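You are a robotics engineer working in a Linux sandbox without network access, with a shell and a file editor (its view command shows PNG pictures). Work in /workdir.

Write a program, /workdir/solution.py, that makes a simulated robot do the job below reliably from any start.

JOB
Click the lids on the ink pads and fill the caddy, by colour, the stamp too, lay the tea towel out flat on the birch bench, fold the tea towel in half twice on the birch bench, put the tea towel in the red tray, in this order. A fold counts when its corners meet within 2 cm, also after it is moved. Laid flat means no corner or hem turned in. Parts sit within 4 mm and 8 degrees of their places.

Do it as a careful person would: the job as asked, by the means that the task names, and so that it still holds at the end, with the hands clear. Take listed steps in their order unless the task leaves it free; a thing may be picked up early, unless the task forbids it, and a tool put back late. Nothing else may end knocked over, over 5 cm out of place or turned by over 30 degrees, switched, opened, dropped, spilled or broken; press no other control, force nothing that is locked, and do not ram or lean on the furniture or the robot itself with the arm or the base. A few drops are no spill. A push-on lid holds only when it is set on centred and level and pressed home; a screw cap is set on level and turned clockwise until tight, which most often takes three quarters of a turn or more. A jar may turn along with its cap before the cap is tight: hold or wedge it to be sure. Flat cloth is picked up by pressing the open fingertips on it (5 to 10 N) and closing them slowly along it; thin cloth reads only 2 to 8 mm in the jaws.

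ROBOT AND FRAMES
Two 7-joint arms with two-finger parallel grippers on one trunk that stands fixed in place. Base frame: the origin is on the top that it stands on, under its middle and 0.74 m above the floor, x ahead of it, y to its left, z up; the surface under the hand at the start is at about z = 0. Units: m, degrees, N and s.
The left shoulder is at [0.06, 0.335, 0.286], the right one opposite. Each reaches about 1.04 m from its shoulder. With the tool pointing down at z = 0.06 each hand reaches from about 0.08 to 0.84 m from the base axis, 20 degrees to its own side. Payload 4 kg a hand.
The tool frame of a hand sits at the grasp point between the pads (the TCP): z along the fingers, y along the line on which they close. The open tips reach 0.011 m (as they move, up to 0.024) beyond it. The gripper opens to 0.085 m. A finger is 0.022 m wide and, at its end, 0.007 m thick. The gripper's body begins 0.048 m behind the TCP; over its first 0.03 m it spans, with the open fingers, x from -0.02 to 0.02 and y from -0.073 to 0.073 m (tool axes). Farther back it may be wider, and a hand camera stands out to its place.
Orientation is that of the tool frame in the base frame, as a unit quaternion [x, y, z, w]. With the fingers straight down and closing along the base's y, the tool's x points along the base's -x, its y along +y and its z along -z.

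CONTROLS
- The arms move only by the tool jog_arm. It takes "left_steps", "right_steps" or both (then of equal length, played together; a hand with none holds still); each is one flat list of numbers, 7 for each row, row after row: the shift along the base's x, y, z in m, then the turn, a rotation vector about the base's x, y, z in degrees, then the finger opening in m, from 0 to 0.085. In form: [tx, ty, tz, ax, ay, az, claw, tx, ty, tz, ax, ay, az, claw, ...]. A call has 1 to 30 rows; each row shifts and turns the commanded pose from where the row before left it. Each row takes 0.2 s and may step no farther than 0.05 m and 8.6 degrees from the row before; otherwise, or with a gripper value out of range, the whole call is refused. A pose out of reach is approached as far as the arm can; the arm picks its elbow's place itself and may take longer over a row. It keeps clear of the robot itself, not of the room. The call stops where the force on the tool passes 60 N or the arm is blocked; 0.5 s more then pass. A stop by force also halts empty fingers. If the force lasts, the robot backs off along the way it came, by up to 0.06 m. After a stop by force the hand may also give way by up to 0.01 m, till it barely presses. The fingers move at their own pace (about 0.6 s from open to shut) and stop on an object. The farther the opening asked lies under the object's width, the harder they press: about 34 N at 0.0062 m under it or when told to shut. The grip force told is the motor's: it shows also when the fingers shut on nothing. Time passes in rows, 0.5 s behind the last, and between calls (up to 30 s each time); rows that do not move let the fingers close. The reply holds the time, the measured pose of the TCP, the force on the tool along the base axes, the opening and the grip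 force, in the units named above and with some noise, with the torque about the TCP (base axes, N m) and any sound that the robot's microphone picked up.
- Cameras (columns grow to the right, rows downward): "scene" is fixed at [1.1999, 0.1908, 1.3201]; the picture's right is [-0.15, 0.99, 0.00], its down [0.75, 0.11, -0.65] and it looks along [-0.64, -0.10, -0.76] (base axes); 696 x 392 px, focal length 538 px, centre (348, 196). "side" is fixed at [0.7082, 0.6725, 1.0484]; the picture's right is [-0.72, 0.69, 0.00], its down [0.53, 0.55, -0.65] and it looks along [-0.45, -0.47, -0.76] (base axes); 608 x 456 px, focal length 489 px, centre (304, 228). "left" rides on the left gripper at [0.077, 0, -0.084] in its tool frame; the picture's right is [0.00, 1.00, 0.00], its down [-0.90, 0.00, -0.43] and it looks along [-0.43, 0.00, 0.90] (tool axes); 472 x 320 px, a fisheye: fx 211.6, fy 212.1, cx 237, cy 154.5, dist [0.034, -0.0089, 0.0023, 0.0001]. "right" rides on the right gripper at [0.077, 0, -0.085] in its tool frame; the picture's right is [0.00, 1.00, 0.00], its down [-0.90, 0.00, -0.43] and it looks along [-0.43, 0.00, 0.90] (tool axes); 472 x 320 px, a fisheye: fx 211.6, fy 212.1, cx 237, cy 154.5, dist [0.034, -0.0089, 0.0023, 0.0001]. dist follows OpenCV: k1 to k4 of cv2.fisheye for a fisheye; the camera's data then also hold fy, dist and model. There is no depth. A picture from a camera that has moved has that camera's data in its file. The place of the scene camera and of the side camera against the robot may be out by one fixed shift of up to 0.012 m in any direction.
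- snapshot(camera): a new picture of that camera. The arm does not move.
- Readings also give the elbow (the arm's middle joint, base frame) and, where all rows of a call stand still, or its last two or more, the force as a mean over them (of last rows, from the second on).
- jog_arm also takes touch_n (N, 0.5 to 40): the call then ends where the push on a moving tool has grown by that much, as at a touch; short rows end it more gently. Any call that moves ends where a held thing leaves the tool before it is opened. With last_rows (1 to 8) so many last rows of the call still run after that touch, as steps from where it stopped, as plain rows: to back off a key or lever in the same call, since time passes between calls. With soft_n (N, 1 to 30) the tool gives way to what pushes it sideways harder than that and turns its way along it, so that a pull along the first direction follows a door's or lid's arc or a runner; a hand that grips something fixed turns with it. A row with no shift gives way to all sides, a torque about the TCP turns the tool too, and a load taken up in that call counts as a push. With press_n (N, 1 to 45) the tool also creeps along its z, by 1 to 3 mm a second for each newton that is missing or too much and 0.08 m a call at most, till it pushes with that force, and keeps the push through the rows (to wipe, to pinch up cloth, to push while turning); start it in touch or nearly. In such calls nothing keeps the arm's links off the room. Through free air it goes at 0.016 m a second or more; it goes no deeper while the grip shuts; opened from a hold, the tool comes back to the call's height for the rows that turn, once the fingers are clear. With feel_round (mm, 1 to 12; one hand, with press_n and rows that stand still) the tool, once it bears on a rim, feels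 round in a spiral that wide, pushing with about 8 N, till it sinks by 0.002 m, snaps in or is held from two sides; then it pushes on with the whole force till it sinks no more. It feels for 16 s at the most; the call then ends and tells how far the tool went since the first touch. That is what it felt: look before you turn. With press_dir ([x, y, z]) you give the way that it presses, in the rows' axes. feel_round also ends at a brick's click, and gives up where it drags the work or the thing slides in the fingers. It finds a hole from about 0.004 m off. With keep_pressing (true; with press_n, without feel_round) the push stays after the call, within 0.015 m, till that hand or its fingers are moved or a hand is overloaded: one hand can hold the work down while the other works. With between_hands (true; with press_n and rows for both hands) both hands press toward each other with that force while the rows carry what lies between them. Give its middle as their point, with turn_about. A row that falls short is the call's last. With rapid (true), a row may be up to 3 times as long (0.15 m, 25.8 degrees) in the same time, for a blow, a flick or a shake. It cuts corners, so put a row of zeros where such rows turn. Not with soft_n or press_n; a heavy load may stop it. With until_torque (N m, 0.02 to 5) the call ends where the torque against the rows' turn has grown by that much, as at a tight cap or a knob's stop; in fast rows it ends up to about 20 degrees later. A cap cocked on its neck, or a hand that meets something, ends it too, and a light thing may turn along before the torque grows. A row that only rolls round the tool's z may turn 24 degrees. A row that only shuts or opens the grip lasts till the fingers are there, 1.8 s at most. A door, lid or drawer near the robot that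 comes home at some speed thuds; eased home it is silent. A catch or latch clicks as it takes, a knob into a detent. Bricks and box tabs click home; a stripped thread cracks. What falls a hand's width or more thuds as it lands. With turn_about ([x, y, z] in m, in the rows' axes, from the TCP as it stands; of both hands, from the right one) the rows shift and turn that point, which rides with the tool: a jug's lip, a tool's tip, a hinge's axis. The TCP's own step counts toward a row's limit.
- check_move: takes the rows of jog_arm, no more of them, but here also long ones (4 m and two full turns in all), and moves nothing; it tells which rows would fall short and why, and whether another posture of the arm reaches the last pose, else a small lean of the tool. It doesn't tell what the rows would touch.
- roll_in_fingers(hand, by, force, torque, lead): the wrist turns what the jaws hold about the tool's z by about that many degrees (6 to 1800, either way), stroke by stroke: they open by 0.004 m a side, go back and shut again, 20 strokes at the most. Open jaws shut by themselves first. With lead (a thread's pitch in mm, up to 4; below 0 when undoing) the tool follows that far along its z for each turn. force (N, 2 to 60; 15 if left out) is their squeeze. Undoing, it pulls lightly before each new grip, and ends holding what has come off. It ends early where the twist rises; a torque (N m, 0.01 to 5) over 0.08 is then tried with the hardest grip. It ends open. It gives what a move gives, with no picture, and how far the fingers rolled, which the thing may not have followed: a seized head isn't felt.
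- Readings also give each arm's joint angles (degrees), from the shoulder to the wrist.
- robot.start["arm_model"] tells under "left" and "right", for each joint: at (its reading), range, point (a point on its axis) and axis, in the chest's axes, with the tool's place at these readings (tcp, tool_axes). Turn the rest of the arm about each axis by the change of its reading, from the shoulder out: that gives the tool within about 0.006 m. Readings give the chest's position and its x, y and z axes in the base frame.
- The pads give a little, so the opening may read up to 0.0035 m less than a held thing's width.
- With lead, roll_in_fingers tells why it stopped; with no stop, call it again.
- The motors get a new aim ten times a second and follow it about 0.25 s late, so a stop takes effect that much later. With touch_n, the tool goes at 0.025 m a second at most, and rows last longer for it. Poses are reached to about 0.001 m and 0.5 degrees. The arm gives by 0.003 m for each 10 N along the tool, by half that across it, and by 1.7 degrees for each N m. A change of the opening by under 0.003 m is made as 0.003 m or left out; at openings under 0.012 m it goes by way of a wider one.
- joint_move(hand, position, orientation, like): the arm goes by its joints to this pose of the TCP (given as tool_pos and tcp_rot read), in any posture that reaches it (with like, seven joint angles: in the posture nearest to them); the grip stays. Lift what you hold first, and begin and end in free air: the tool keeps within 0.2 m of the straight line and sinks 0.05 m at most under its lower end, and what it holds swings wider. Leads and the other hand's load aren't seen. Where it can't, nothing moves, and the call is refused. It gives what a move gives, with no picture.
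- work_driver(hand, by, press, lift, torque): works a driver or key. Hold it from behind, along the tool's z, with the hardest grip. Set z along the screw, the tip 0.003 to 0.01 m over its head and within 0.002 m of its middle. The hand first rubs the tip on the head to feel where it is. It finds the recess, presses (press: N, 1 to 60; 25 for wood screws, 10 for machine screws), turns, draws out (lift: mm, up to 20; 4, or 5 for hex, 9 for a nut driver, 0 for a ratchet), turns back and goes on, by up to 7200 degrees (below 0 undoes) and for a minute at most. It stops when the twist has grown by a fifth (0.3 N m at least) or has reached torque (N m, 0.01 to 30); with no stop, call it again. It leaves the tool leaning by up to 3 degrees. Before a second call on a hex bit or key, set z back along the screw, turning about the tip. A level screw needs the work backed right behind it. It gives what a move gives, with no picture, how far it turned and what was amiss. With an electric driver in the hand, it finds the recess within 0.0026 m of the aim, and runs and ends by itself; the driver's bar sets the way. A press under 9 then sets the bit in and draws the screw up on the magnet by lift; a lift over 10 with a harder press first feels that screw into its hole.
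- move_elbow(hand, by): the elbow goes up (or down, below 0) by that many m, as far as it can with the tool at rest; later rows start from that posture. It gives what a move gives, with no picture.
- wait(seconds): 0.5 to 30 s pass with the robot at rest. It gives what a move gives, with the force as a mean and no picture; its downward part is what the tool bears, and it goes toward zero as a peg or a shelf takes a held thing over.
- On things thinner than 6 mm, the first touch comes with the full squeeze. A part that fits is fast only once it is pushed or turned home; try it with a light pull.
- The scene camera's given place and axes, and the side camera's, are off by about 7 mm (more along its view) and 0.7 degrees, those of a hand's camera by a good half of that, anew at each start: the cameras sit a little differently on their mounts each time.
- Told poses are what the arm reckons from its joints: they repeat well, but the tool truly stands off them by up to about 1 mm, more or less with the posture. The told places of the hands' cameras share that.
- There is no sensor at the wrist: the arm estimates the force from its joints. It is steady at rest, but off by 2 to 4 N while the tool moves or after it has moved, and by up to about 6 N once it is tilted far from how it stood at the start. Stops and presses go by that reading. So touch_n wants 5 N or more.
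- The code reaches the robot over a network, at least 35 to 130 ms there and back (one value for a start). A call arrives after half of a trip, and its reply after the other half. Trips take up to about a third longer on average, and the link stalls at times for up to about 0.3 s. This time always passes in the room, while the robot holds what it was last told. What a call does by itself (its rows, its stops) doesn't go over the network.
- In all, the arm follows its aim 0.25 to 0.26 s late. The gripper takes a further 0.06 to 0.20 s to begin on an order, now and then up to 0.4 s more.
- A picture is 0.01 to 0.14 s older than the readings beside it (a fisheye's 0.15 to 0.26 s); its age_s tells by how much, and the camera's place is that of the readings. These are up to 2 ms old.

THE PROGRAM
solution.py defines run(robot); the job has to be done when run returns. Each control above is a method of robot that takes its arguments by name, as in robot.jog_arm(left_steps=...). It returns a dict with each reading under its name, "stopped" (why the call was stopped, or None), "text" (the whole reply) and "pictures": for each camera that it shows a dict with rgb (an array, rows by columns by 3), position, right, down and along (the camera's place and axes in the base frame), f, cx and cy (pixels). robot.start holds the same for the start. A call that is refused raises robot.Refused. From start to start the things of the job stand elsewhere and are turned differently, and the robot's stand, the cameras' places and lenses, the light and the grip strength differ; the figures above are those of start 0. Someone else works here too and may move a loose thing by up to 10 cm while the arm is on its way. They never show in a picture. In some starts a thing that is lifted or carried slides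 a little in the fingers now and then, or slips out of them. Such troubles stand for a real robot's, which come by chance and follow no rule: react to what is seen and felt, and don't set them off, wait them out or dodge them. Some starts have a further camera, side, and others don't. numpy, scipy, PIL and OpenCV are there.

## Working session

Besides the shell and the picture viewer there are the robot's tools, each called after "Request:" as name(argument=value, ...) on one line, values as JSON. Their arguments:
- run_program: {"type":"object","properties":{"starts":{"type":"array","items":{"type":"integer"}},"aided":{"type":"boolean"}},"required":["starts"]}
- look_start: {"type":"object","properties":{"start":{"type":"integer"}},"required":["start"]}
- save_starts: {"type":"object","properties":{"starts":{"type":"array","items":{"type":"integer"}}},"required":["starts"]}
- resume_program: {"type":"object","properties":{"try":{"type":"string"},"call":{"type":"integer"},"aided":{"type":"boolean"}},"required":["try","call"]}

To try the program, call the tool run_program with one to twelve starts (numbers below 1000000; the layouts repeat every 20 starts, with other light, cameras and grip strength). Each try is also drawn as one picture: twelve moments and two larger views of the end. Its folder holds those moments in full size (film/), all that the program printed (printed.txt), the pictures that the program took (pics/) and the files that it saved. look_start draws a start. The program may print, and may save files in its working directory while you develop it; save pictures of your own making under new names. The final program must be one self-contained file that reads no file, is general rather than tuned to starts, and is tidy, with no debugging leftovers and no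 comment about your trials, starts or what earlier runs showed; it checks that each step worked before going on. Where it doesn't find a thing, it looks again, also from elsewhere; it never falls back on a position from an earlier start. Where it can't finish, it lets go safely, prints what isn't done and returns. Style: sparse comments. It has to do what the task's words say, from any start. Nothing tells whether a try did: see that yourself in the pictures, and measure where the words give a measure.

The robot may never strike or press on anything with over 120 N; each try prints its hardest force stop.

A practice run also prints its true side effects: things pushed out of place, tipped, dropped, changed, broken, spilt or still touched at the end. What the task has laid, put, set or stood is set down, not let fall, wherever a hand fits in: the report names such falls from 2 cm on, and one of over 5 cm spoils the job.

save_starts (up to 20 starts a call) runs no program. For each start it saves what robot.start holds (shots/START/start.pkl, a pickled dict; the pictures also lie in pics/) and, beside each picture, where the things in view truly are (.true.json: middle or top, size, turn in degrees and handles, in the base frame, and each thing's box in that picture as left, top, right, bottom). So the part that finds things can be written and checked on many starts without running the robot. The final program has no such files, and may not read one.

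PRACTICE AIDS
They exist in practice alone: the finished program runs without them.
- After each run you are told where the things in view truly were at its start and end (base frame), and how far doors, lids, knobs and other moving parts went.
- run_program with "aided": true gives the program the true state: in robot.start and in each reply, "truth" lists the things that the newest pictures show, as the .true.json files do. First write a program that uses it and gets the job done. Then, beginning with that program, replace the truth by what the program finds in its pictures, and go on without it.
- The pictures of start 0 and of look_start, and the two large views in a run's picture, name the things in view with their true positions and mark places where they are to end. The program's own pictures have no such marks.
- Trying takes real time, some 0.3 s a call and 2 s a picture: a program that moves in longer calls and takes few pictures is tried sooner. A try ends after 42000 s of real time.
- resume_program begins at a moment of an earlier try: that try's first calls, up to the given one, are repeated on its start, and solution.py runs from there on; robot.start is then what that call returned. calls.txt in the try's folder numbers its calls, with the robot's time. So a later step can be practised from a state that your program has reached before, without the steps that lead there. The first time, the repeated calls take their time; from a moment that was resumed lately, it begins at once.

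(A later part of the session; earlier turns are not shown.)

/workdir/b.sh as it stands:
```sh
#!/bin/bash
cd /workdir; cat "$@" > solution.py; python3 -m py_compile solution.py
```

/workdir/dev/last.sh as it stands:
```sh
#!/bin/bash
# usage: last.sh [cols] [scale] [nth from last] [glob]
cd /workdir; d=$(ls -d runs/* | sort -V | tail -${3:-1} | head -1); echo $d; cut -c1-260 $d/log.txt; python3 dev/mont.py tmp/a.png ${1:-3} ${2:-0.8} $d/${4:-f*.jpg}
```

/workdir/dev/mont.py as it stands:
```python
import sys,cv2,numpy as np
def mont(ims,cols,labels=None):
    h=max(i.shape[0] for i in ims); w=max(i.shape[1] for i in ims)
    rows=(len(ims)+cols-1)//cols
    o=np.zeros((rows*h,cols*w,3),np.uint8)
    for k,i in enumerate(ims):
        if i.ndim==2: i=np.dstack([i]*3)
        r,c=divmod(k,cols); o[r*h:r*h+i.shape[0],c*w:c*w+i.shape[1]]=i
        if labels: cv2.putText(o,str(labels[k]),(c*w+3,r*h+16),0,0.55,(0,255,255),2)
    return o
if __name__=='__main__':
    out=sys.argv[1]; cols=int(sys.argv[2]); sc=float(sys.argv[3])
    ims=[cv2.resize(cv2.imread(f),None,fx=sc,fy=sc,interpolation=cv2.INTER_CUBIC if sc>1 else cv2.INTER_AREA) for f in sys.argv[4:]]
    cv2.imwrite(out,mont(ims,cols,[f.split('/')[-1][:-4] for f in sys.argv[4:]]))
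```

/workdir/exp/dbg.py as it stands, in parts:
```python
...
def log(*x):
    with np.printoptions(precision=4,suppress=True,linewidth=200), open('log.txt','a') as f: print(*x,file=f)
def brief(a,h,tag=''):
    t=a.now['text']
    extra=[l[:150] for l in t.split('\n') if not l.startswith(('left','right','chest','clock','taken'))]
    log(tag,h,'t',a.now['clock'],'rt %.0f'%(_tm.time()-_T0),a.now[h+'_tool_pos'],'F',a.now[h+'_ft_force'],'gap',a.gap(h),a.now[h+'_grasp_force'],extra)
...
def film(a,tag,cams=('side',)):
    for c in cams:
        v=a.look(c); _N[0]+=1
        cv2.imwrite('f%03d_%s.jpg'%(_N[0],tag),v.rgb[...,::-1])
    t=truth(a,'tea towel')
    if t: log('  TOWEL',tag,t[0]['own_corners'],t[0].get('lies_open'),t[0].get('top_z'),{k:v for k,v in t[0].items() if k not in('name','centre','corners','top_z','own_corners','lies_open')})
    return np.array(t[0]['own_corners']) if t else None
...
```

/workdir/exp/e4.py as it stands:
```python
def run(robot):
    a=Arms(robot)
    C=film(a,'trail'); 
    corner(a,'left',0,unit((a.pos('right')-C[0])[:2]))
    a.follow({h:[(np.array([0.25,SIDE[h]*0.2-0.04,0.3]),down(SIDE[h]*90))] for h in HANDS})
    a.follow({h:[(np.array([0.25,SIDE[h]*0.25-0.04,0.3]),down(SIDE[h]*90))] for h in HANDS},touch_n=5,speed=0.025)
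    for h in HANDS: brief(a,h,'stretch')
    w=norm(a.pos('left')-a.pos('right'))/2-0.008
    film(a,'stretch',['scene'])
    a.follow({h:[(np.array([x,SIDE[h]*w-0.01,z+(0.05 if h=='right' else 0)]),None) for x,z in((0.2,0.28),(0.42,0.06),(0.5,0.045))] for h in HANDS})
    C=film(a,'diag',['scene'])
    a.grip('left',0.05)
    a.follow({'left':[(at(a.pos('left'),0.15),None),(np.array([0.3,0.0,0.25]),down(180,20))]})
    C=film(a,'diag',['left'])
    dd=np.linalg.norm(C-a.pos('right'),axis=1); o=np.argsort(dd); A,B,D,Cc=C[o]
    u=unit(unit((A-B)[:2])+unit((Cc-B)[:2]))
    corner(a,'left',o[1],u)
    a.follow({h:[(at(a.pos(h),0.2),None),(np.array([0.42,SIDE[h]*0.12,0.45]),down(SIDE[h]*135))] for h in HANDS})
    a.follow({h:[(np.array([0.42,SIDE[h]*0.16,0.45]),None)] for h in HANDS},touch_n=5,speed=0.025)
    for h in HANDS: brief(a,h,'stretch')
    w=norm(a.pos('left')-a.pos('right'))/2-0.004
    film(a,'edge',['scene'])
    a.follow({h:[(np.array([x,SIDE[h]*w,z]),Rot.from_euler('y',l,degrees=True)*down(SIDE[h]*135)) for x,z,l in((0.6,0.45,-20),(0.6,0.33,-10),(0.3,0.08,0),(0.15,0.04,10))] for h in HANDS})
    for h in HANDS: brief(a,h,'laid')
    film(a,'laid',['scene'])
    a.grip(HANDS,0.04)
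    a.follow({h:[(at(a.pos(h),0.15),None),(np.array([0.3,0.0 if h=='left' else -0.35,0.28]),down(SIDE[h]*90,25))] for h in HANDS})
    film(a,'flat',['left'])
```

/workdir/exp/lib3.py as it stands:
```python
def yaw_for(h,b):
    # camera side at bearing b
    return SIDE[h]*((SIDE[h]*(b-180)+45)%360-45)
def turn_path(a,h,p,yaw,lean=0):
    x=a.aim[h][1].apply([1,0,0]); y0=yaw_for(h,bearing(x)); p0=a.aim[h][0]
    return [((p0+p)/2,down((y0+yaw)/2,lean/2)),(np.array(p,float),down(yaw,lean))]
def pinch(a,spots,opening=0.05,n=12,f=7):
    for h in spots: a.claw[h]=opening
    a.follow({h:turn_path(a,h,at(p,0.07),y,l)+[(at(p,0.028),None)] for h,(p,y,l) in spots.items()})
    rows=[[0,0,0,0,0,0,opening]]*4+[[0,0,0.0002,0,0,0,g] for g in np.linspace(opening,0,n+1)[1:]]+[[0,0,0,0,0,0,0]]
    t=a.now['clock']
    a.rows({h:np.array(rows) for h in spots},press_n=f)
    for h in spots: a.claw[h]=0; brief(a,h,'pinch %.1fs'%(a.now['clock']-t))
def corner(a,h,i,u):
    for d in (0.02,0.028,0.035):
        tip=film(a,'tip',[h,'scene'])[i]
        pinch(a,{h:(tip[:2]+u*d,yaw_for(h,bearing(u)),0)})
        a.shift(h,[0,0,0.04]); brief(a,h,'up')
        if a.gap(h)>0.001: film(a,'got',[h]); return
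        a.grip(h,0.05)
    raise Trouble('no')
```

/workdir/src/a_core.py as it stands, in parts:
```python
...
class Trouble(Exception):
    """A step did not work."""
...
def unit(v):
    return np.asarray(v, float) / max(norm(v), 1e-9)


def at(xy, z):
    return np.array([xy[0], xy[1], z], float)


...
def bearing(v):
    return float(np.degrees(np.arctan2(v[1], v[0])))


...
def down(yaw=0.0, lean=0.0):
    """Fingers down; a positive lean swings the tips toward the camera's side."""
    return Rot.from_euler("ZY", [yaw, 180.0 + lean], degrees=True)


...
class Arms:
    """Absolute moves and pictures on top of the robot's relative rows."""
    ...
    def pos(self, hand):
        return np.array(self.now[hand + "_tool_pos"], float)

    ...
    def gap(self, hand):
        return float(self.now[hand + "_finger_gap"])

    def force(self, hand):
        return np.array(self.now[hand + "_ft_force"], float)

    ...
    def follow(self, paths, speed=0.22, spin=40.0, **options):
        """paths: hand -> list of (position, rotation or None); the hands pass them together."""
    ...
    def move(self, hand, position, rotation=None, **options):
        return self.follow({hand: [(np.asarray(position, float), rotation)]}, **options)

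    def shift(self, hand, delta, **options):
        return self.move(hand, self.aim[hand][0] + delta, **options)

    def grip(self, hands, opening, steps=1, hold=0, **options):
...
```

View /workdir/tmp/a.png

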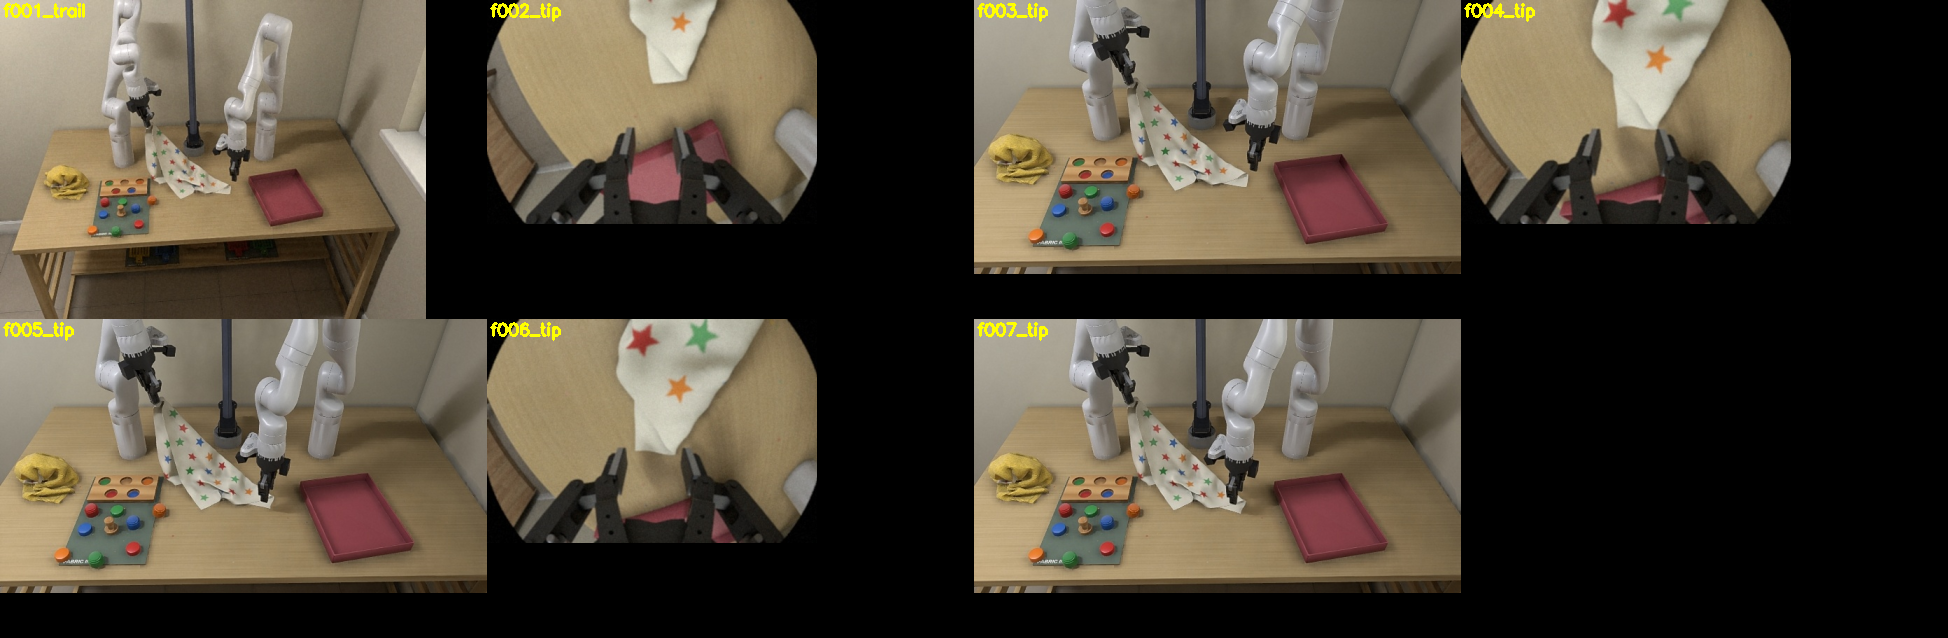

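```bash
cd /workdir; cat > exp/e5.py <<'E'
def run(robot):
    a=Arms(robot); h='left'
    C=film(a,'trail',[h]); u=unit((a.pos('right')-C[0])[:2]); y=yaw_for(h,bearing(u))
    p=C[0][:2]+u*0.018+down(y).apply([0,0.008,0])[:2]
    a.claw[h]=0.065
    a.follow({h:turn_path(a,h,at(p,0.07),y,0)+[(at(p,0.024),None)]})
    a.grip(h,0.065,hold=3,press_n=7); brief(a,h,'press'); film(a,'p',[h])
    for g in (0.055,0.045,0.035,0.025,0.015,0.0):
        a.grip(h,g,press_n=7); brief(a,h,'g'); film(a,'g',[h])
    a.shift(h,[0,0,0.04]); brief(a,h,'up'); film(a,'g',[h])
E
./b.sh src/a_core.py exp/dbg.py exp/lib3.py exp/e5.py
```

```text
(no output)
```

Request:
resume_program(try="runs/005_start2", call=21, aided=true)

```text
start 2: the program ran to its end; ended at 54 s after 18 calls; force stops 0; side effects: towel is still touched; picture: runs/007_start2/film.png
truly, at the start (base frame, m): round ink pad middle [0.352, -0.387, 0.02], turned 90.0 degrees; round ink pad middle [0.399, -0.259, 0.02], turned 166.0 degrees; round ink pad middle [0.519, -0.329, 0.02], turned -109.0 degrees; round ink pad middle [0.352, -0.194, 0.018], turned -69.0 degrees; star stamp middle [0.418, -0.315, 0.031], turned 90.0 degrees; ink pad lid middle [0.484, -0.243, 0.014], turned -90.0 degrees; ink pad lid middle [0.418, -0.387, 0.014], turned -90.0 degrees; ink pad lid middle [0.352, -0.315, 0.014], turned -90.0 degrees; ink pad lid middle [0.501, -0.42, 0.014], turned -147.0 degrees; tea towel middle [0.257, -0.016, 0.017], its own corners [[0.37, 0.035, 0.001], [0.279, -0.015, 0.001], [0.189, 0.037, 0.001], [0.214, -0.103, 0.001]], 22% lying open; birch bench top [0.165, 0.03, 0.0], turned 90.0 degrees; towel tray top [0.371, 0.36, 0.004], turned 100.0 degrees; red tray middle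 [0.371, 0.36, 0.018], turned 100.0 degrees; ink board middle [0.36, -0.315, 0.003], turned 90.0 degrees; ink caddy middle [0.258, -0.315, 0.013], turned 90.0 degrees
truly, at the end (base frame, m): round ink pad middle [0.352, -0.387, 0.02], turned 90.0 degrees; round ink pad middle [0.399, -0.259, 0.02], turned 166.0 degrees; round ink pad middle [0.519, -0.329, 0.02], turned -109.0 degrees; round ink pad middle [0.352, -0.194, 0.018], turned -69.0 degrees; star stamp middle [0.418, -0.315, 0.031], turned 90.0 degrees; ink pad lid middle [0.484, -0.243, 0.014], turned -90.0 degrees; ink pad lid middle [0.418, -0.387, 0.014], turned -90.0 degrees; ink pad lid middle [0.352, -0.315, 0.014], turned -90.0 degrees; ink pad lid middle [0.501, -0.42, 0.014], turned -147.0 degrees; tea towel middle [0.22, -0.074, 0.081], its own corners [[0.317, 0.138, 0.04], [0.34, -0.078, 0.004], [0.205, -0.207, 0.292], [0.173, -0.179, 0.003]], 24% lying open; birch bench top [0.165, 0.03, 0.0], turned 90.0 degrees; towel tray top [0.371, 0.36, 0.004], turned 100.0 degrees; red tray middle [0.371, 0.36, 0.018], turned 100.0 degrees; ink caddy middle [0.258, -0.315, 0.013], turned 90.0 degrees; ink board middle [0.36, -0.315, 0.003], turned 90.0 degrees
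```

```bash
cd /workdir; dev/last.sh 5 0.7 1 | cut -c1-130 | grep -v TOWEL
```

```text
runs/007_start2
press left t 46.2 rt 23 [0.3106, 0.1221, 0.0195] F [1.1, -0.6, 6.4] gap 0.0656 2.1 []
g left t 47.2 rt 29 [0.3097, 0.1221, 0.0215] F [-1.1, -0.8, 11.4] gap 0.056 4.5 []
g left t 48.2 rt 35 [0.3101, 0.1221, 0.0235] F [-1.8, -0.7, 11.5] gap 0.0461 3.4 []
g left t 49.2 rt 42 [0.3099, 0.1221, 0.0251] F [-1.6, -0.5, 10.6] gap 0.0355 2.7 []
g left t 50.4 rt 50 [0.3098, 0.1222, 0.026] F [-0.5, -1.0, 7.0] gap 0.0232 1.5 []
g left t 51.9 rt 61 [0.3103, 0.1222, 0.0263] F [-0.3, -0.9, 7.4] gap 0.0136 0.8 []
g left t 53.1 rt 69 [0.3112, 0.1219, 0.0263] F [0.9, -1.2, 8.8] gap 0.0029 35.6 []
up left t 53.9 rt 76 [0.3107, 0.1227, 0.0637] F [0.7, 0.4, 1.0] gap 0.0029 36.3 []
```

View /workdir/tmp/a.png

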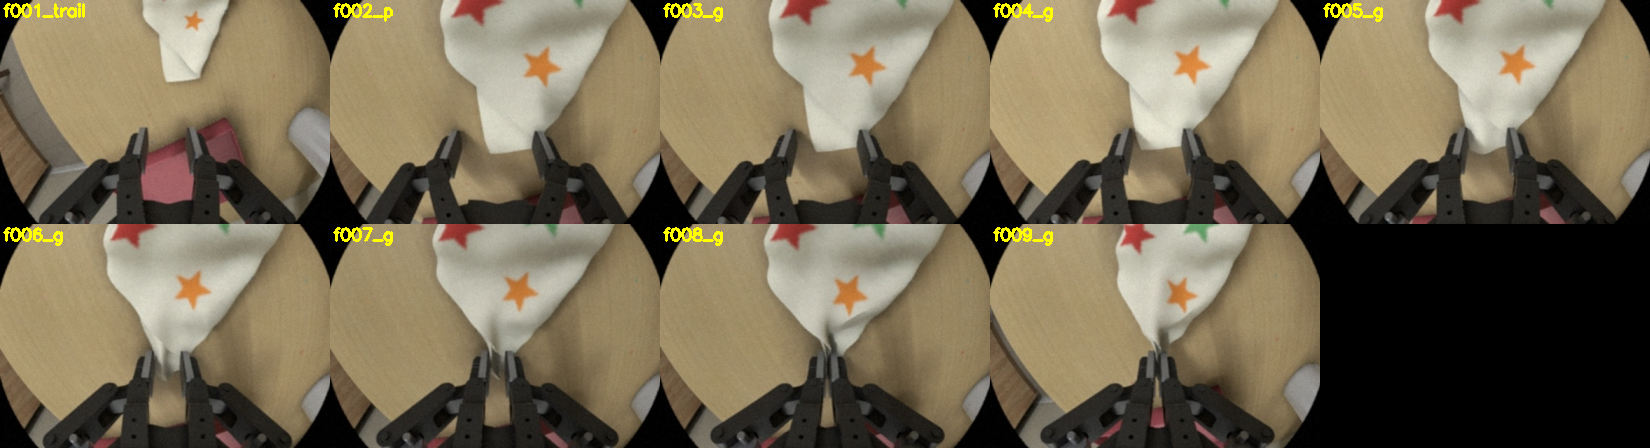

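```bash
cd /workdir; python3 - <<'E'
s=open('exp/lib3.py').read()
s=s[:s.index('def pinch')]+'''def pinch(a,spots,opening=0.065,f=7):
    for h in spots: a.claw[h]=opening
    a.follow({h:turn_path(a,h,at(p,0.06),y,l)+[(at(p,0.026),None)] for h,(p,y,l) in spots.items()})
    rows=[[0,0,0,0,0,0,opening]]*3+[[0,0,0.0,0,0,0,g] for g in np.arange(opening-0.01,0.013,-0.01)]+[[0,0,0,0,0,0,0]]
    t=a.now['clock']
    a.rows({h:np.array(rows) for h in spots},press_n=f)
    for h in spots: a.claw[h]=0; brief(a,h,'pinch %.1fs'%(a.now['clock']-t))
def corner(a,h,i,u,side=0.0):
    for d in (0.018,0.028,0.035,0.04):
        tip=film(a,'tip',[h])[i]; y=yaw_for(h,bearing(u))
        pinch(a,{h:(tip[:2]+u*d+down(y).apply([0,side,0])[:2],y,0)})
        a.shift(h,[0,0,0.04]); brief(a,h,'up')
        if a.gap(h)>0.001: film(a,'got',[h]); return
        a.grip(h,0.065)
    raise Trouble('no')
'''
open('exp/lib3.py','w').write(s)
s=open('exp/e4.py').read()
s=s.replace("unit((a.pos('right')-C[0])[:2]))","unit((a.pos('right')-C[0])[:2]),0.008)")
open('exp/e4.py','w').write(s)
E
./b.sh src/a_core.py exp/dbg.py exp/lib3.py exp/e4.py
```

```text
(no output)
```

Request:
resume_program(try="runs/005_start2", call=21, aided=true)

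```text
start 2: the program ran to its end; ended at 90 s after 27 calls; force stops 0; side effects: none; picture: runs/008_start2/film.png
truly, at the start (base frame, m): round ink pad middle [0.352, -0.387, 0.02], turned 90.0 degrees; round ink pad middle [0.399, -0.259, 0.02], turned 166.0 degrees; round ink pad middle [0.519, -0.329, 0.02], turned -109.0 degrees; round ink pad middle [0.352, -0.194, 0.018], turned -69.0 degrees; star stamp middle [0.418, -0.315, 0.031], turned 90.0 degrees; ink pad lid middle [0.484, -0.243, 0.014], turned -90.0 degrees; ink pad lid middle [0.418, -0.387, 0.014], turned -90.0 degrees; ink pad lid middle [0.352, -0.315, 0.014], turned -90.0 degrees; ink pad lid middle [0.501, -0.42, 0.014], turned -147.0 degrees; tea towel middle [0.257, -0.016, 0.017], its own corners [[0.37, 0.035, 0.001], [0.279, -0.015, 0.001], [0.189, 0.037, 0.001], [0.214, -0.103, 0.001]], 22% lying open; birch bench top [0.165, 0.03, 0.0], turned 90.0 degrees; towel tray top [0.371, 0.36, 0.004], turned 100.0 degrees; red tray middle [0.371, 0.36, 0.018], turned 100.0 degrees; ink board middle [0.36, -0.315, 0.003], turned 90.0 degrees; ink caddy middle [0.258, -0.315, 0.013], turned 90.0 degrees
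truly, at the end (base frame, m): round ink pad middle [0.352, -0.387, 0.02], turned 90.0 degrees; round ink pad middle [0.399, -0.259, 0.02], turned 166.0 degrees; round ink pad middle [0.519, -0.329, 0.02], turned -109.0 degrees; round ink pad middle [0.352, -0.194, 0.018], turned -69.0 degrees; star stamp middle [0.418, -0.315, 0.031], turned 90.0 degrees; ink pad lid middle [0.484, -0.243, 0.014], turned -90.0 degrees; ink pad lid middle [0.418, -0.387, 0.014], turned -90.0 degrees; ink pad lid middle [0.352, -0.315, 0.014], turned -90.0 degrees; ink pad lid middle [0.501, -0.42, 0.014], turned -147.0 degrees; tea towel middle [0.338, 0.014, 0.002], its own corners [[0.541, 0.197, 0.006], [0.543, -0.129, 0.023], [0.137, -0.165, 0.008], [0.122, 0.155, 0.001]], 95% lying open; birch bench top [0.165, 0.03, 0.0], turned 90.0 degrees; towel tray top [0.371, 0.36, 0.004], turned 100.0 degrees; ink caddy middle [0.258, -0.315, 0.013], turned 90.0 degrees; ink board middle [0.36, -0.315, 0.003], turned 90.0 degrees; yellow t-shirt middle [0.209, -0.57, 0.032], its own corners (two of the hem, then the upper outer ends) [[0.205, -0.491, 0.001], [0.213, -0.563, 0.001], [0.111, -0.619, 0.001], [0.286, -0.515, 0.001]], the middle of its top edge [0.187, -0.654, 0.005], 20% lying open
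```

```bash
cd /workdir; dev/last.sh 4 0.7 1 | cut -c1-200
```

```text
runs/008_start2
  TOWEL trail [[0.324, 0.136, 0.001], [0.34, -0.075, 0.004], [0.205, -0.207, 0.292], [0.173, -0.18, 0.004]] 0.26 0.295 {}
  TOWEL tip [[0.324, 0.136, 0.001], [0.34, -0.075, 0.004], [0.205, -0.207, 0.292], [0.173, -0.18, 0.004]] 0.26 0.295 {}
pinch 8.1s left t 52.8 rt 70 [0.3113, 0.1221, 0.0265] F [0.8, 0.9, 7.4] gap 0.0051 4.7 []
up left t 54.1 rt 77 [0.3102, 0.1221, 0.0653] F [1.4, 0.2, 0.3] gap 0.0029 36.1 []
  TOWEL got [[0.317, 0.136, 0.042], [0.34, -0.077, 0.004], [0.205, -0.207, 0.292], [0.173, -0.179, 0.003]] 0.24 0.295 {}
stretch left t 58.6 rt 107 [0.2495, 0.21, 0.2997] F [0.7, -0.2, -0.8] gap 0.0029 36.1 []
stretch right t 58.6 rt 107 [0.2493, -0.2892, 0.2995] F [-0.6, 1.8, -2.0] gap 0.0019 35.6 []
  TOWEL stretch [[0.251, 0.226, 0.276], [0.266, 0.073, 0.079], [0.249, -0.304, 0.288], [0.235, -0.102, 0.022]] 0.17 0.29 {}
  TOWEL diag [[0.501, 0.247, 0.021], [0.364, 0.079, 0.003], [0.5, -0.266, 0.084], [0.259, -0.08, 0.007]] 0.5 0.084 {}
  TOWEL diag [[0.485, 0.244, 0.001], [0.364, 0.079, 0.003], [0.5, -0.266, 0.084], [0.259, -0.08, 0.007]] 0.53 0.084 {}
  TOWEL tip [[0.485, 0.244, 0.001], [0.364, 0.079, 0.003], [0.5, -0.266, 0.084], [0.259, -0.08, 0.007]] 0.53 0.084 {}
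pinch 4.3s left t 73.9 rt 205 [0.2769, -0.0773, 0.0243] F [1.0, 3.7, 8.8] gap 0.0024 36.1 []
up left t 74.7 rt 209 [0.2763, -0.0768, 0.0618] F [1.8, 1.2, 0.8] gap 0.0024 35.2 []
  TOWEL got [[0.478, 0.258, 0.006], [0.361, 0.075, 0.003], [0.5, -0.266, 0.084], [0.261, -0.079, 0.038]] 0.54 0.084 {}
stretch left t 80.1 rt 242 [0.4201, 0.1494, 0.4469] F [2.0, -1.7, -0.5] gap 0.0024 35.6 ["stopped in row 9 (right hand): the force on the tool changed by as much as was asked; the commanded pose now l
stretch right t 80.1 rt 242 [0.4202, -0.1494, 0.4495] F [-0.1, 1.8, 0.0] gap 0.0019 36.1 ["stopped in row 9 (right hand): the force on the tool changed by as much as was asked; the commanded pose now 
  TOWEL edge [[0.409, 0.169, 0.035], [0.45, -0.134, 0.054], [0.41, -0.16, 0.438], [0.409, 0.161, 0.422]] 0.1 0.438 {}
laid left t 85.7 rt 276 [0.1506, 0.1457, 0.0398] F [2.2, 0.0, 1.1] gap 0.0024 35.7 []
laid right t 85.7 rt 276 [0.1503, -0.1462, 0.0407] F [-0.2, -2.0, -0.7] gap 0.0019 35.9 []
  TOWEL laid [[0.541, 0.197, 0.005], [0.543, -0.129, 0.023], [0.139, -0.156, 0.031], [0.136, 0.157, 0.018]] 0.91 0.031 {}
  TOWEL flat [[0.541, 0.197, 0.006], [0.543, -0.129, 0.023], [0.137, -0.165, 0.008], [0.122, 0.155, 0.001]] 0.95 0.023 {}
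```

View /workdir/tmp/a.png

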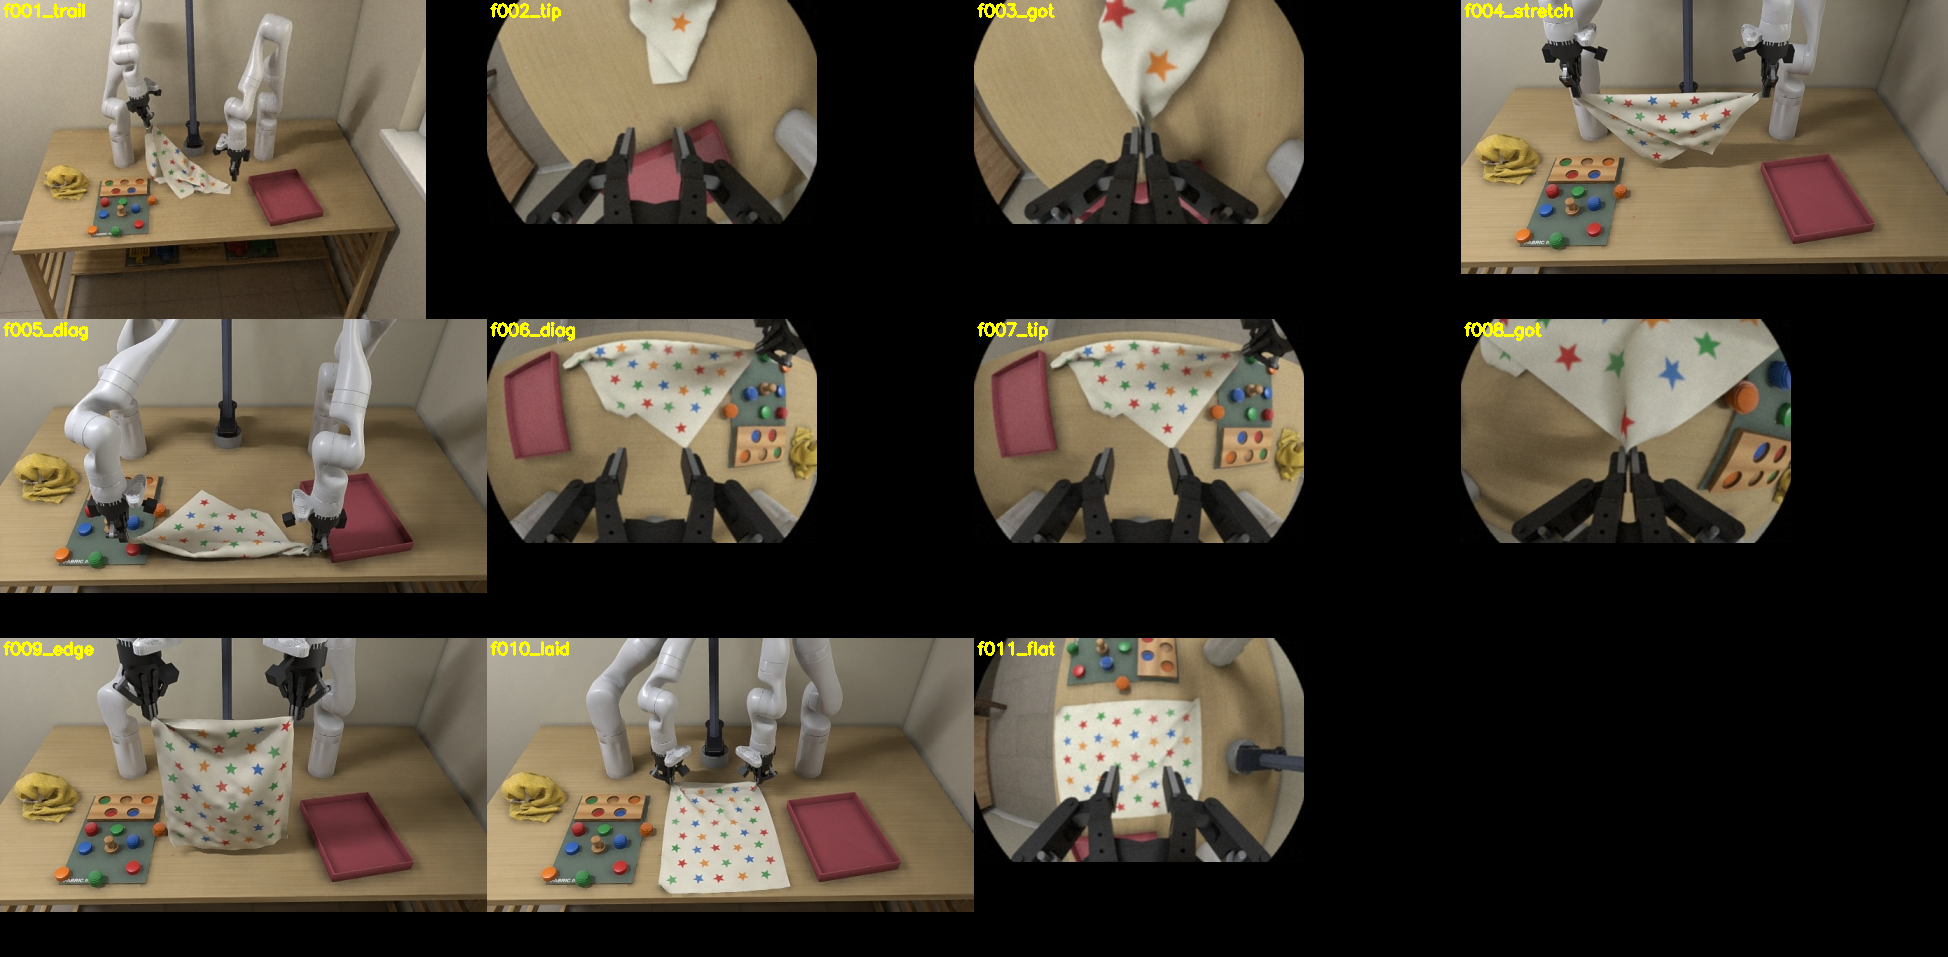

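```bash
cd /workdir; head -3 runs/008_start2/calls.txt; tail -3 runs/008_start2/calls.txt; cat > exp/e6.py <<'E'
def run(robot):
    a=Arms(robot); h='left'
    C=film(a,'flat',[h]); m=C.mean(0)
    a.claw[h]=0.085
    for i in (3,2,1,0):
        u=unit((m-C[i])[:2]); y=yaw_for(h,bearing(u) if i>1 else 200)
        a.follow({h:turn_path(a,h,at(C[i][:2]-u*0.0,0.07),y,0)})
        film(a,'c%d'%i,[h])
    a.move(h,[0.36,0.01,0.3],down(0,25)); film(a,'top',[h])
E
./b.sh src/a_core.py exp/dbg.py exp/lib3.py exp/e6.py
```

```text
1 1.9 s jog_arm
2 2.0 s snapshot
3 4.5 s jog_arm
46 86.9 s jog_arm
47 89.8 s jog_arm
48 89.8 s snapshot
```

Request:
resume_program(try="runs/008_start2", call=47, aided=true)

```text
start 2: the program ran to its end; ended at 107 s after 11 calls; force stops 0; side effects: none; picture: runs/009_start2/film.png
truly, at the start (base frame, m): round ink pad middle [0.352, -0.387, 0.02], turned 90.0 degrees; round ink pad middle [0.399, -0.259, 0.02], turned 166.0 degrees; round ink pad middle [0.519, -0.329, 0.02], turned -109.0 degrees; round ink pad middle [0.352, -0.194, 0.018], turned -69.0 degrees; star stamp middle [0.418, -0.315, 0.031], turned 90.0 degrees; ink pad lid middle [0.484, -0.243, 0.014], turned -90.0 degrees; ink pad lid middle [0.418, -0.387, 0.014], turned -90.0 degrees; ink pad lid middle [0.352, -0.315, 0.014], turned -90.0 degrees; ink pad lid middle [0.501, -0.42, 0.014], turned -147.0 degrees; tea towel middle [0.257, -0.016, 0.017], its own corners [[0.37, 0.035, 0.001], [0.279, -0.015, 0.001], [0.189, 0.037, 0.001], [0.214, -0.103, 0.001]], 22% lying open; birch bench top [0.165, 0.03, 0.0], turned 90.0 degrees; towel tray top [0.371, 0.36, 0.004], turned 100.0 degrees; red tray middle [0.371, 0.36, 0.018],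 turned 100.0 degrees; ink board middle [0.36, -0.315, 0.003], turned 90.0 degrees; ink caddy middle [0.258, -0.315, 0.013], turned 90.0 degrees
truly, at the end (base frame, m): round ink pad middle [0.352, -0.387, 0.02], turned 90.0 degrees; round ink pad middle [0.399, -0.259, 0.02], turned 166.0 degrees; round ink pad middle [0.519, -0.329, 0.02], turned -109.0 degrees; round ink pad middle [0.352, -0.194, 0.018], turned -69.0 degrees; star stamp middle [0.418, -0.315, 0.031], turned 90.0 degrees; ink pad lid middle [0.484, -0.243, 0.014], turned -90.0 degrees; ink pad lid middle [0.418, -0.387, 0.014], turned -90.0 degrees; ink pad lid middle [0.352, -0.315, 0.014], turned -90.0 degrees; ink pad lid middle [0.501, -0.42, 0.014], turned -147.0 degrees; tea towel middle [0.338, 0.014, 0.002], its own corners [[0.541, 0.197, 0.006], [0.543, -0.129, 0.023], [0.137, -0.165, 0.008], [0.122, 0.155, 0.001]], 95% lying open; birch bench top [0.165, 0.03, 0.0], turned 90.0 degrees; towel tray top [0.371, 0.36, 0.004], turned 100.0 degrees; ink caddy middle [0.258, -0.315, 0.013], turned 90.0 degrees; ink board middle [0.36, -0.315, 0.003], turned 90.0 degrees; yellow t-shirt middle [0.209, -0.57, 0.032], its own corners (two of the hem, then the upper outer ends) [[0.205, -0.491, 0.001], [0.213, -0.563, 0.001], [0.111, -0.619, 0.001], [0.286, -0.515, 0.001]], the middle of its top edge [0.187, -0.654, 0.005], 20% lying open
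```

```bash
cd /workdir; dev/last.sh 3 1.2 1 | cut -c1-200 | uniq -f2
```

```text
runs/009_start2
  TOWEL flat [[0.541, 0.197, 0.006], [0.543, -0.129, 0.023], [0.137, -0.165, 0.008], [0.122, 0.155, 0.001]] 0.95 0.023 {}
   !! 93.4 jog_arm ['left hand out of reach, approached as far as the arm can: row 9 (row 9: joint 4 at its end (1 is at the shoulder); short by 0.037 m and 7.0 degrees)']
  TOWEL c3 [[0.541, 0.197, 0.006], [0.543, -0.129, 0.023], [0.137, -0.165, 0.008], [0.122, 0.155, 0.001]] 0.95 0.023 {}
```

View /workdir/tmp/a.png

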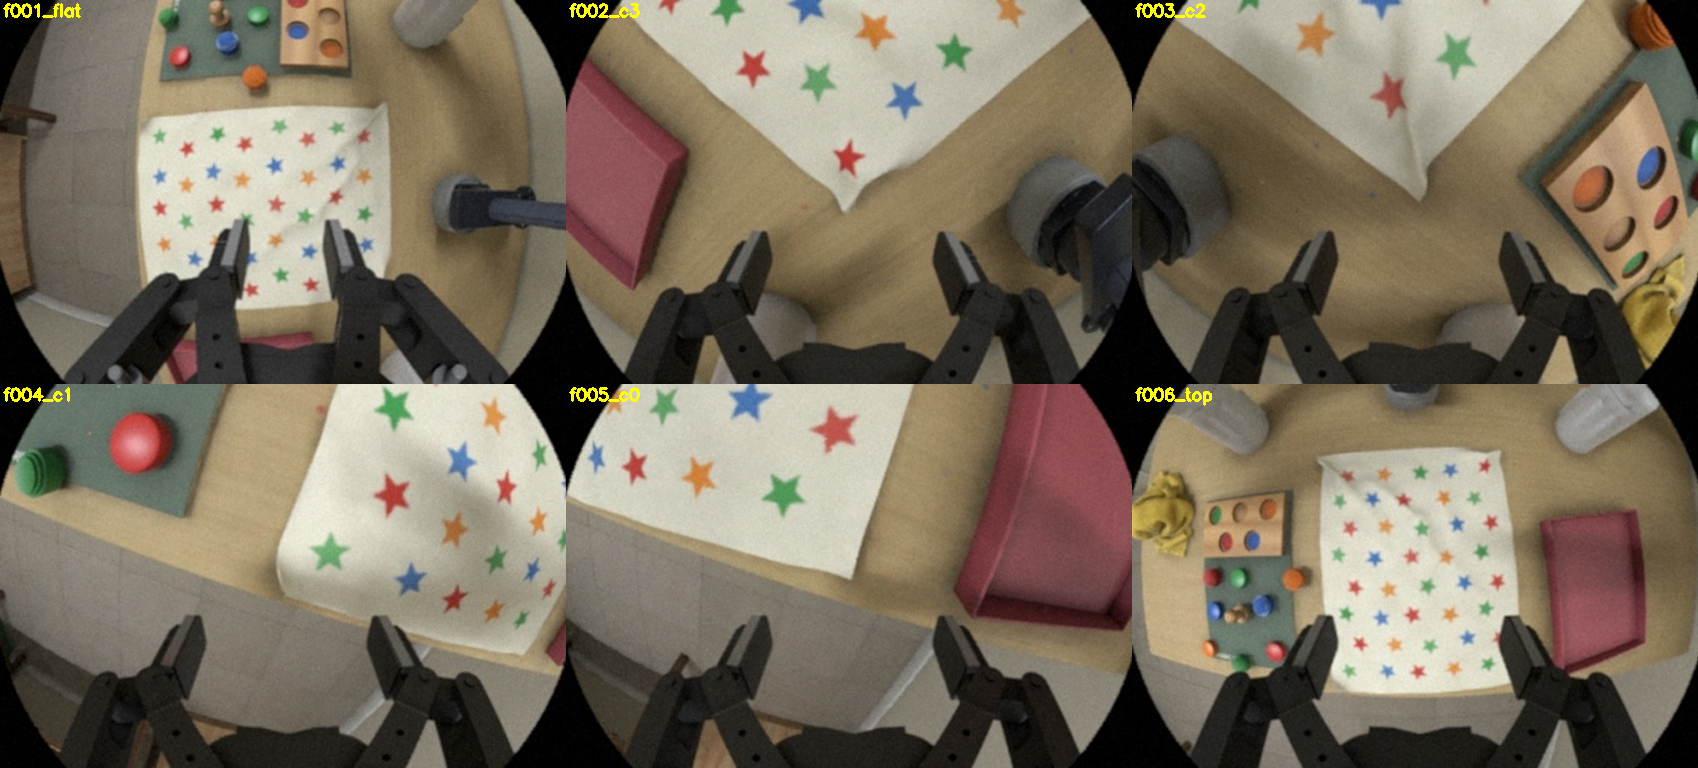

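```bash
cd /workdir; cat > exp/e7.py <<'E'
def trial(a,tag,spots,opening,mode,f=7):
    for h in spots: a.claw[h]=opening
    a.follow({h:turn_path(a,h,at(p,0.06),y,0)+[(at(p,0.026),None)] for h,(p,y) in spots.items()})
    Z=[0,0,0,0,0,0]
    if mode=='direct': rows=[Z+[opening]]*3+[Z+[0]]*2
    if mode=='half': rows=[Z+[opening]]*3+[Z+[opening/2]]+[Z+[0]]*2
    if mode=='step': rows=[Z+[opening]]*3+[Z+[g] for g in np.arange(opening-0.01,0.013,-0.01)]+[Z+[0]]
    t=a.now['clock']
    a.rows({h:np.array(rows) for h in spots},press_n=f); t=a.now['clock']-t
    z={h:(a.pos(h)[2],a.gap(h),a.force(h)[2]) for h in spots}
    for h in spots: a.claw[h]=0
    a.follow({h:[(at(a.pos(h),0.045),None)] for h in spots})
    for h in spots: log(tag,h,opening,mode,'%.1fs'%t,np.array(z[h]),'-> gap',a.gap(h))
    film(a,tag,list(spots))
    a.follow({h:[(at(a.pos(h),0.0255),None)] for h in spots})
    a.rows({h:np.array([Z+[0.035]]) for h in spots})
    for h in spots: a.claw[h]=0.035
    a.follow({h:[(at(a.pos(h),0.06),None)] for h in spots})
    film(a,tag+'_rel',list(spots))
def run(robot):
    a=Arms(robot)
    a.claw['right']=0
    c=np.array([0.548,-0.134]); u=unit([-1,1])
    a.follow({'left':[(np.array([0.35,0.25,0.15]),down(30))]*3,'right':turn_path(a,'right',at(c+u*0.06,0.08),-45)+[(at(c+u*0.06,0.028),None)]})
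    a.move('right',at(c-u*0.015,0.028),speed=0.06); brief(a,'right','iron'); a.shift('right',[-0.02,0.02,0.04]); C=film(a,'iron',['right'])
    trial(a,'inner',{'left':([0.30,0.11],0),'right':([0.46,-0.07],0)},0.035,'direct')
    trial(a,'inner',{'left':([0.44,0.11],0),'right':([0.30,-0.08],0)},0.035,'step')
    trial(a,'along',{'left':([0.25,0.155],90),'right':([0.44,-0.132],-90)},0.035,'direct')
    trial(a,'across',{'left':([0.40,0.17],0),'right':([0.22,-0.145],0)},0.04,'direct')
    C=film(a,'x',['scene']);
    trial(a,'corner',{'left':(C[0][:2]+unit([-1,-1.15])*0.018,49),'right':(C[1][:2]+unit([-1.15,1])*0.018,-41)},0.065,'direct')
    C=film(a,'x',['scene']);
    trial(a,'corner',{'left':(C[0][:2]+unit([-1,-1.15])*0.012,49),'right':(C[1][:2]+unit([-1.15,1])*0.012,-41)},0.055,'half')
E
./b.sh src/a_core.py exp/dbg.py exp/lib3.py exp/e7.py
```

```text
(no output)
```

Request:
resume_program(try="runs/008_start2", call=47, aided=true)

```text
start 2: the program ran to its end; ended at 167 s after 66 calls; force stops 1, the hardest at 68 N; side effects: none; picture: runs/010_start2/film.png
truly, at the start (base frame, m): round ink pad middle [0.352, -0.387, 0.02], turned 90.0 degrees; round ink pad middle [0.399, -0.259, 0.02], turned 166.0 degrees; round ink pad middle [0.519, -0.329, 0.02], turned -109.0 degrees; round ink pad middle [0.352, -0.194, 0.018], turned -69.0 degrees; star stamp middle [0.418, -0.315, 0.031], turned 90.0 degrees; ink pad lid middle [0.484, -0.243, 0.014], turned -90.0 degrees; ink pad lid middle [0.418, -0.387, 0.014], turned -90.0 degrees; ink pad lid middle [0.352, -0.315, 0.014], turned -90.0 degrees; ink pad lid middle [0.501, -0.42, 0.014], turned -147.0 degrees; tea towel middle [0.257, -0.016, 0.017], its own corners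 [[0.37, 0.035, 0.001], [0.279, -0.015, 0.001], [0.189, 0.037, 0.001], [0.214, -0.103, 0.001]], 22% lying open; birch bench top [0.165, 0.03, 0.0], turned 90.0 degrees; towel tray top [0.371, 0.36, 0.004], turned 100.0 degrees; red tray middle [0.371, 0.36, 0.018], turned 100.0 degrees; ink board middle [0.36, -0.315, 0.003], turned 90.0 degrees; ink caddy middle [0.258, -0.315, 0.013], turned 90.0 degrees
truly, at the end (base frame, m): round ink pad middle [0.352, -0.387, 0.02], turned 90.0 degrees; round ink pad middle [0.399, -0.259, 0.02], turned 166.0 degrees; round ink pad middle [0.519, -0.329, 0.02], turned -109.0 degrees; round ink pad middle [0.352, -0.194, 0.018], turned -69.0 degrees; star stamp middle [0.418, -0.315, 0.031], turned 90.0 degrees; ink pad lid middle [0.484, -0.243, 0.014], turned -90.0 degrees; ink pad lid middle [0.418, -0.387, 0.014], turned -90.0 degrees; ink pad lid middle [0.352, -0.315, 0.014], turned -90.0 degrees; ink pad lid middle [0.501, -0.42, 0.014], turned -147.0 degrees; tea towel middle [0.362, -0.007, 0.003], its own corners [[0.58, 0.149, -0.003], [0.559, -0.152, 0.026], [0.164, -0.184, 0.001], [0.149, 0.153, 0.002]], 91% lying open; birch bench top [0.165, 0.03, 0.0], turned 90.0 degrees; towel tray top [0.371, 0.36, 0.004], turned 100.0 degrees; ink board middle [0.36, -0.315, 0.003], turned 90.0 degrees; red tray middle [0.371, 0.36, 0.018], turned 100.0 degrees; ink caddy middle [0.258, -0.315, 0.013], turned 90.0 degrees
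```

```bash
cd /workdir; dev/last.sh 8 0.5 1 'f*_[iac]*.jpg' | cut -c1-200 | uniq -f2
```

```text
runs/010_start2
iron right t 95.5 rt 13 [0.5591, -0.1442, 0.0285] F [-1.4, 0.1, -1.7] gap 0.0 27.8 []
  TOWEL iron [[0.564, 0.177, 0.006], [0.571, -0.156, 0.018], [0.143, -0.175, 0.003], [0.134, 0.16, 0.002]] 0.99 0.018 {}
inner left 0.035 direct 2.8s [0.0256 0.0016 5.7   ] -> gap 0.0016
inner right 0.035 direct 2.8s [0.0258 0.0016 6.2   ] -> gap 0.0016
  TOWEL inner [[0.562, 0.148, 0.007], [0.56, -0.14, 0.018], [0.155, -0.165, 0.003], [0.156, 0.171, 0.001]] 0.86 0.03 {}
  TOWEL inner_rel [[0.565, 0.155, 0.006], [0.568, -0.145, 0.018], [0.155, -0.165, 0.003], [0.152, 0.17, 0.003]] 0.92 0.019 {}
   !! 115.4 jog_arm ['stopped in row 1 (right hand): the held thing left the tool; the commanded pose is now the measured one']
inner left 0.035 step 7.1s [0.0254 0.0035 7.5   ] -> gap 0.0019
inner right 0.035 step 7.1s [0.0256 0.     8.    ] -> gap 0.0
  TOWEL inner [[0.53, 0.18, 0.008], [0.566, -0.149, 0.018], [0.157, -0.168, 0.004], [0.153, 0.165, 0.002]] 0.89 0.029 {}
  TOWEL inner_rel [[0.534, 0.181, 0.01], [0.566, -0.145, 0.018], [0.156, -0.168, 0.005], [0.153, 0.165, 0.002]] 0.9 0.019 {}
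along left 0.035 direct 6.3s [0.0256 0.0016 6.5   ] -> gap 0.0013
along right 0.035 direct 6.3s [0.0261 0.0056 7.1   ] -> gap 0.0019
  TOWEL along [[0.552, 0.176, 0.008], [0.539, -0.154, 0.017], [0.159, -0.165, 0.002], [0.169, 0.171, 0.002]] 0.89 0.027 {}
  TOWEL along_rel [[0.552, 0.177, 0.007], [0.554, -0.152, 0.017], [0.16, -0.166, 0.002], [0.16, 0.17, 0.002]] 0.9 0.017 {}
across left 0.04 direct 1.9s [0.0254 0.     6.9   ] -> gap 0.0
across right 0.04 direct 1.9s [0.0255 0.0024 9.9   ] -> gap 0.0024
  TOWEL across [[0.561, 0.18, 0.006], [0.555, -0.15, 0.018], [0.171, -0.178, 0.02], [0.144, 0.149, 0.003]] 0.91 0.035 {}
   !! 141.6 jog_arm ['stops so far: 1, the hardest at 68 N', 'stopped in row 1 (right hand): the force on the tool passed its limit at 68 N (the readings are from after the stop); the commanded pose i
   !! 142.8 jog_arm ['stops so far: 1, the hardest at 68 N']
  TOWEL across_rel [[0.561, 0.18, 0.006], [0.555, -0.15, 0.018], [0.168, -0.182, 0.001], [0.144, 0.149, 0.003]] 0.91 0.018 {}
   !! 147.1 jog_arm ['stops so far: 1, the hardest at 68 N']
corner left 0.065 direct 3.9s [0.0242 0.0016 7.9   ] -> gap 0.0016
corner right 0.065 direct 3.9s [0.0258 0.0029 7.4   ] -> gap 0.0029
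  TOWEL corner [[0.547, 0.164, 0.018], [0.545, -0.14, 0.043], [0.166, -0.183, 0.001], [0.144, 0.15, 0.003]] 0.87 0.043 {}
   !! 153.4 jog_arm ['stops so far: 1, the hardest at 68 N']
  TOWEL corner_rel [[0.572, 0.162, 0.002], [0.554, -0.142, 0.029], [0.166, -0.183, 0.001], [0.145, 0.15, 0.003]] 0.92 0.029 {}
   !! 158.3 jog_arm ['stops so far: 1, the hardest at 68 N']
corner left 0.055 half 3.4s [0.0241 0.0016 6.4   ] -> gap 0.0016
corner right 0.055 half 3.4s [0.0259 0.0029 7.1   ] -> gap 0.0029
  TOWEL corner [[0.559, 0.148, 0.017], [0.553, -0.146, 0.032], [0.164, -0.184, 0.001], [0.149, 0.153, 0.002]] 0.87 0.04 {}
   !! 163.2 jog_arm ['stops so far: 1, the hardest at 68 N']
  TOWEL corner_rel [[0.58, 0.149, -0.003], [0.559, -0.152, 0.026], [0.164, -0.184, 0.001], [0.149, 0.153, 0.002]] 0.91 0.027 {}
```

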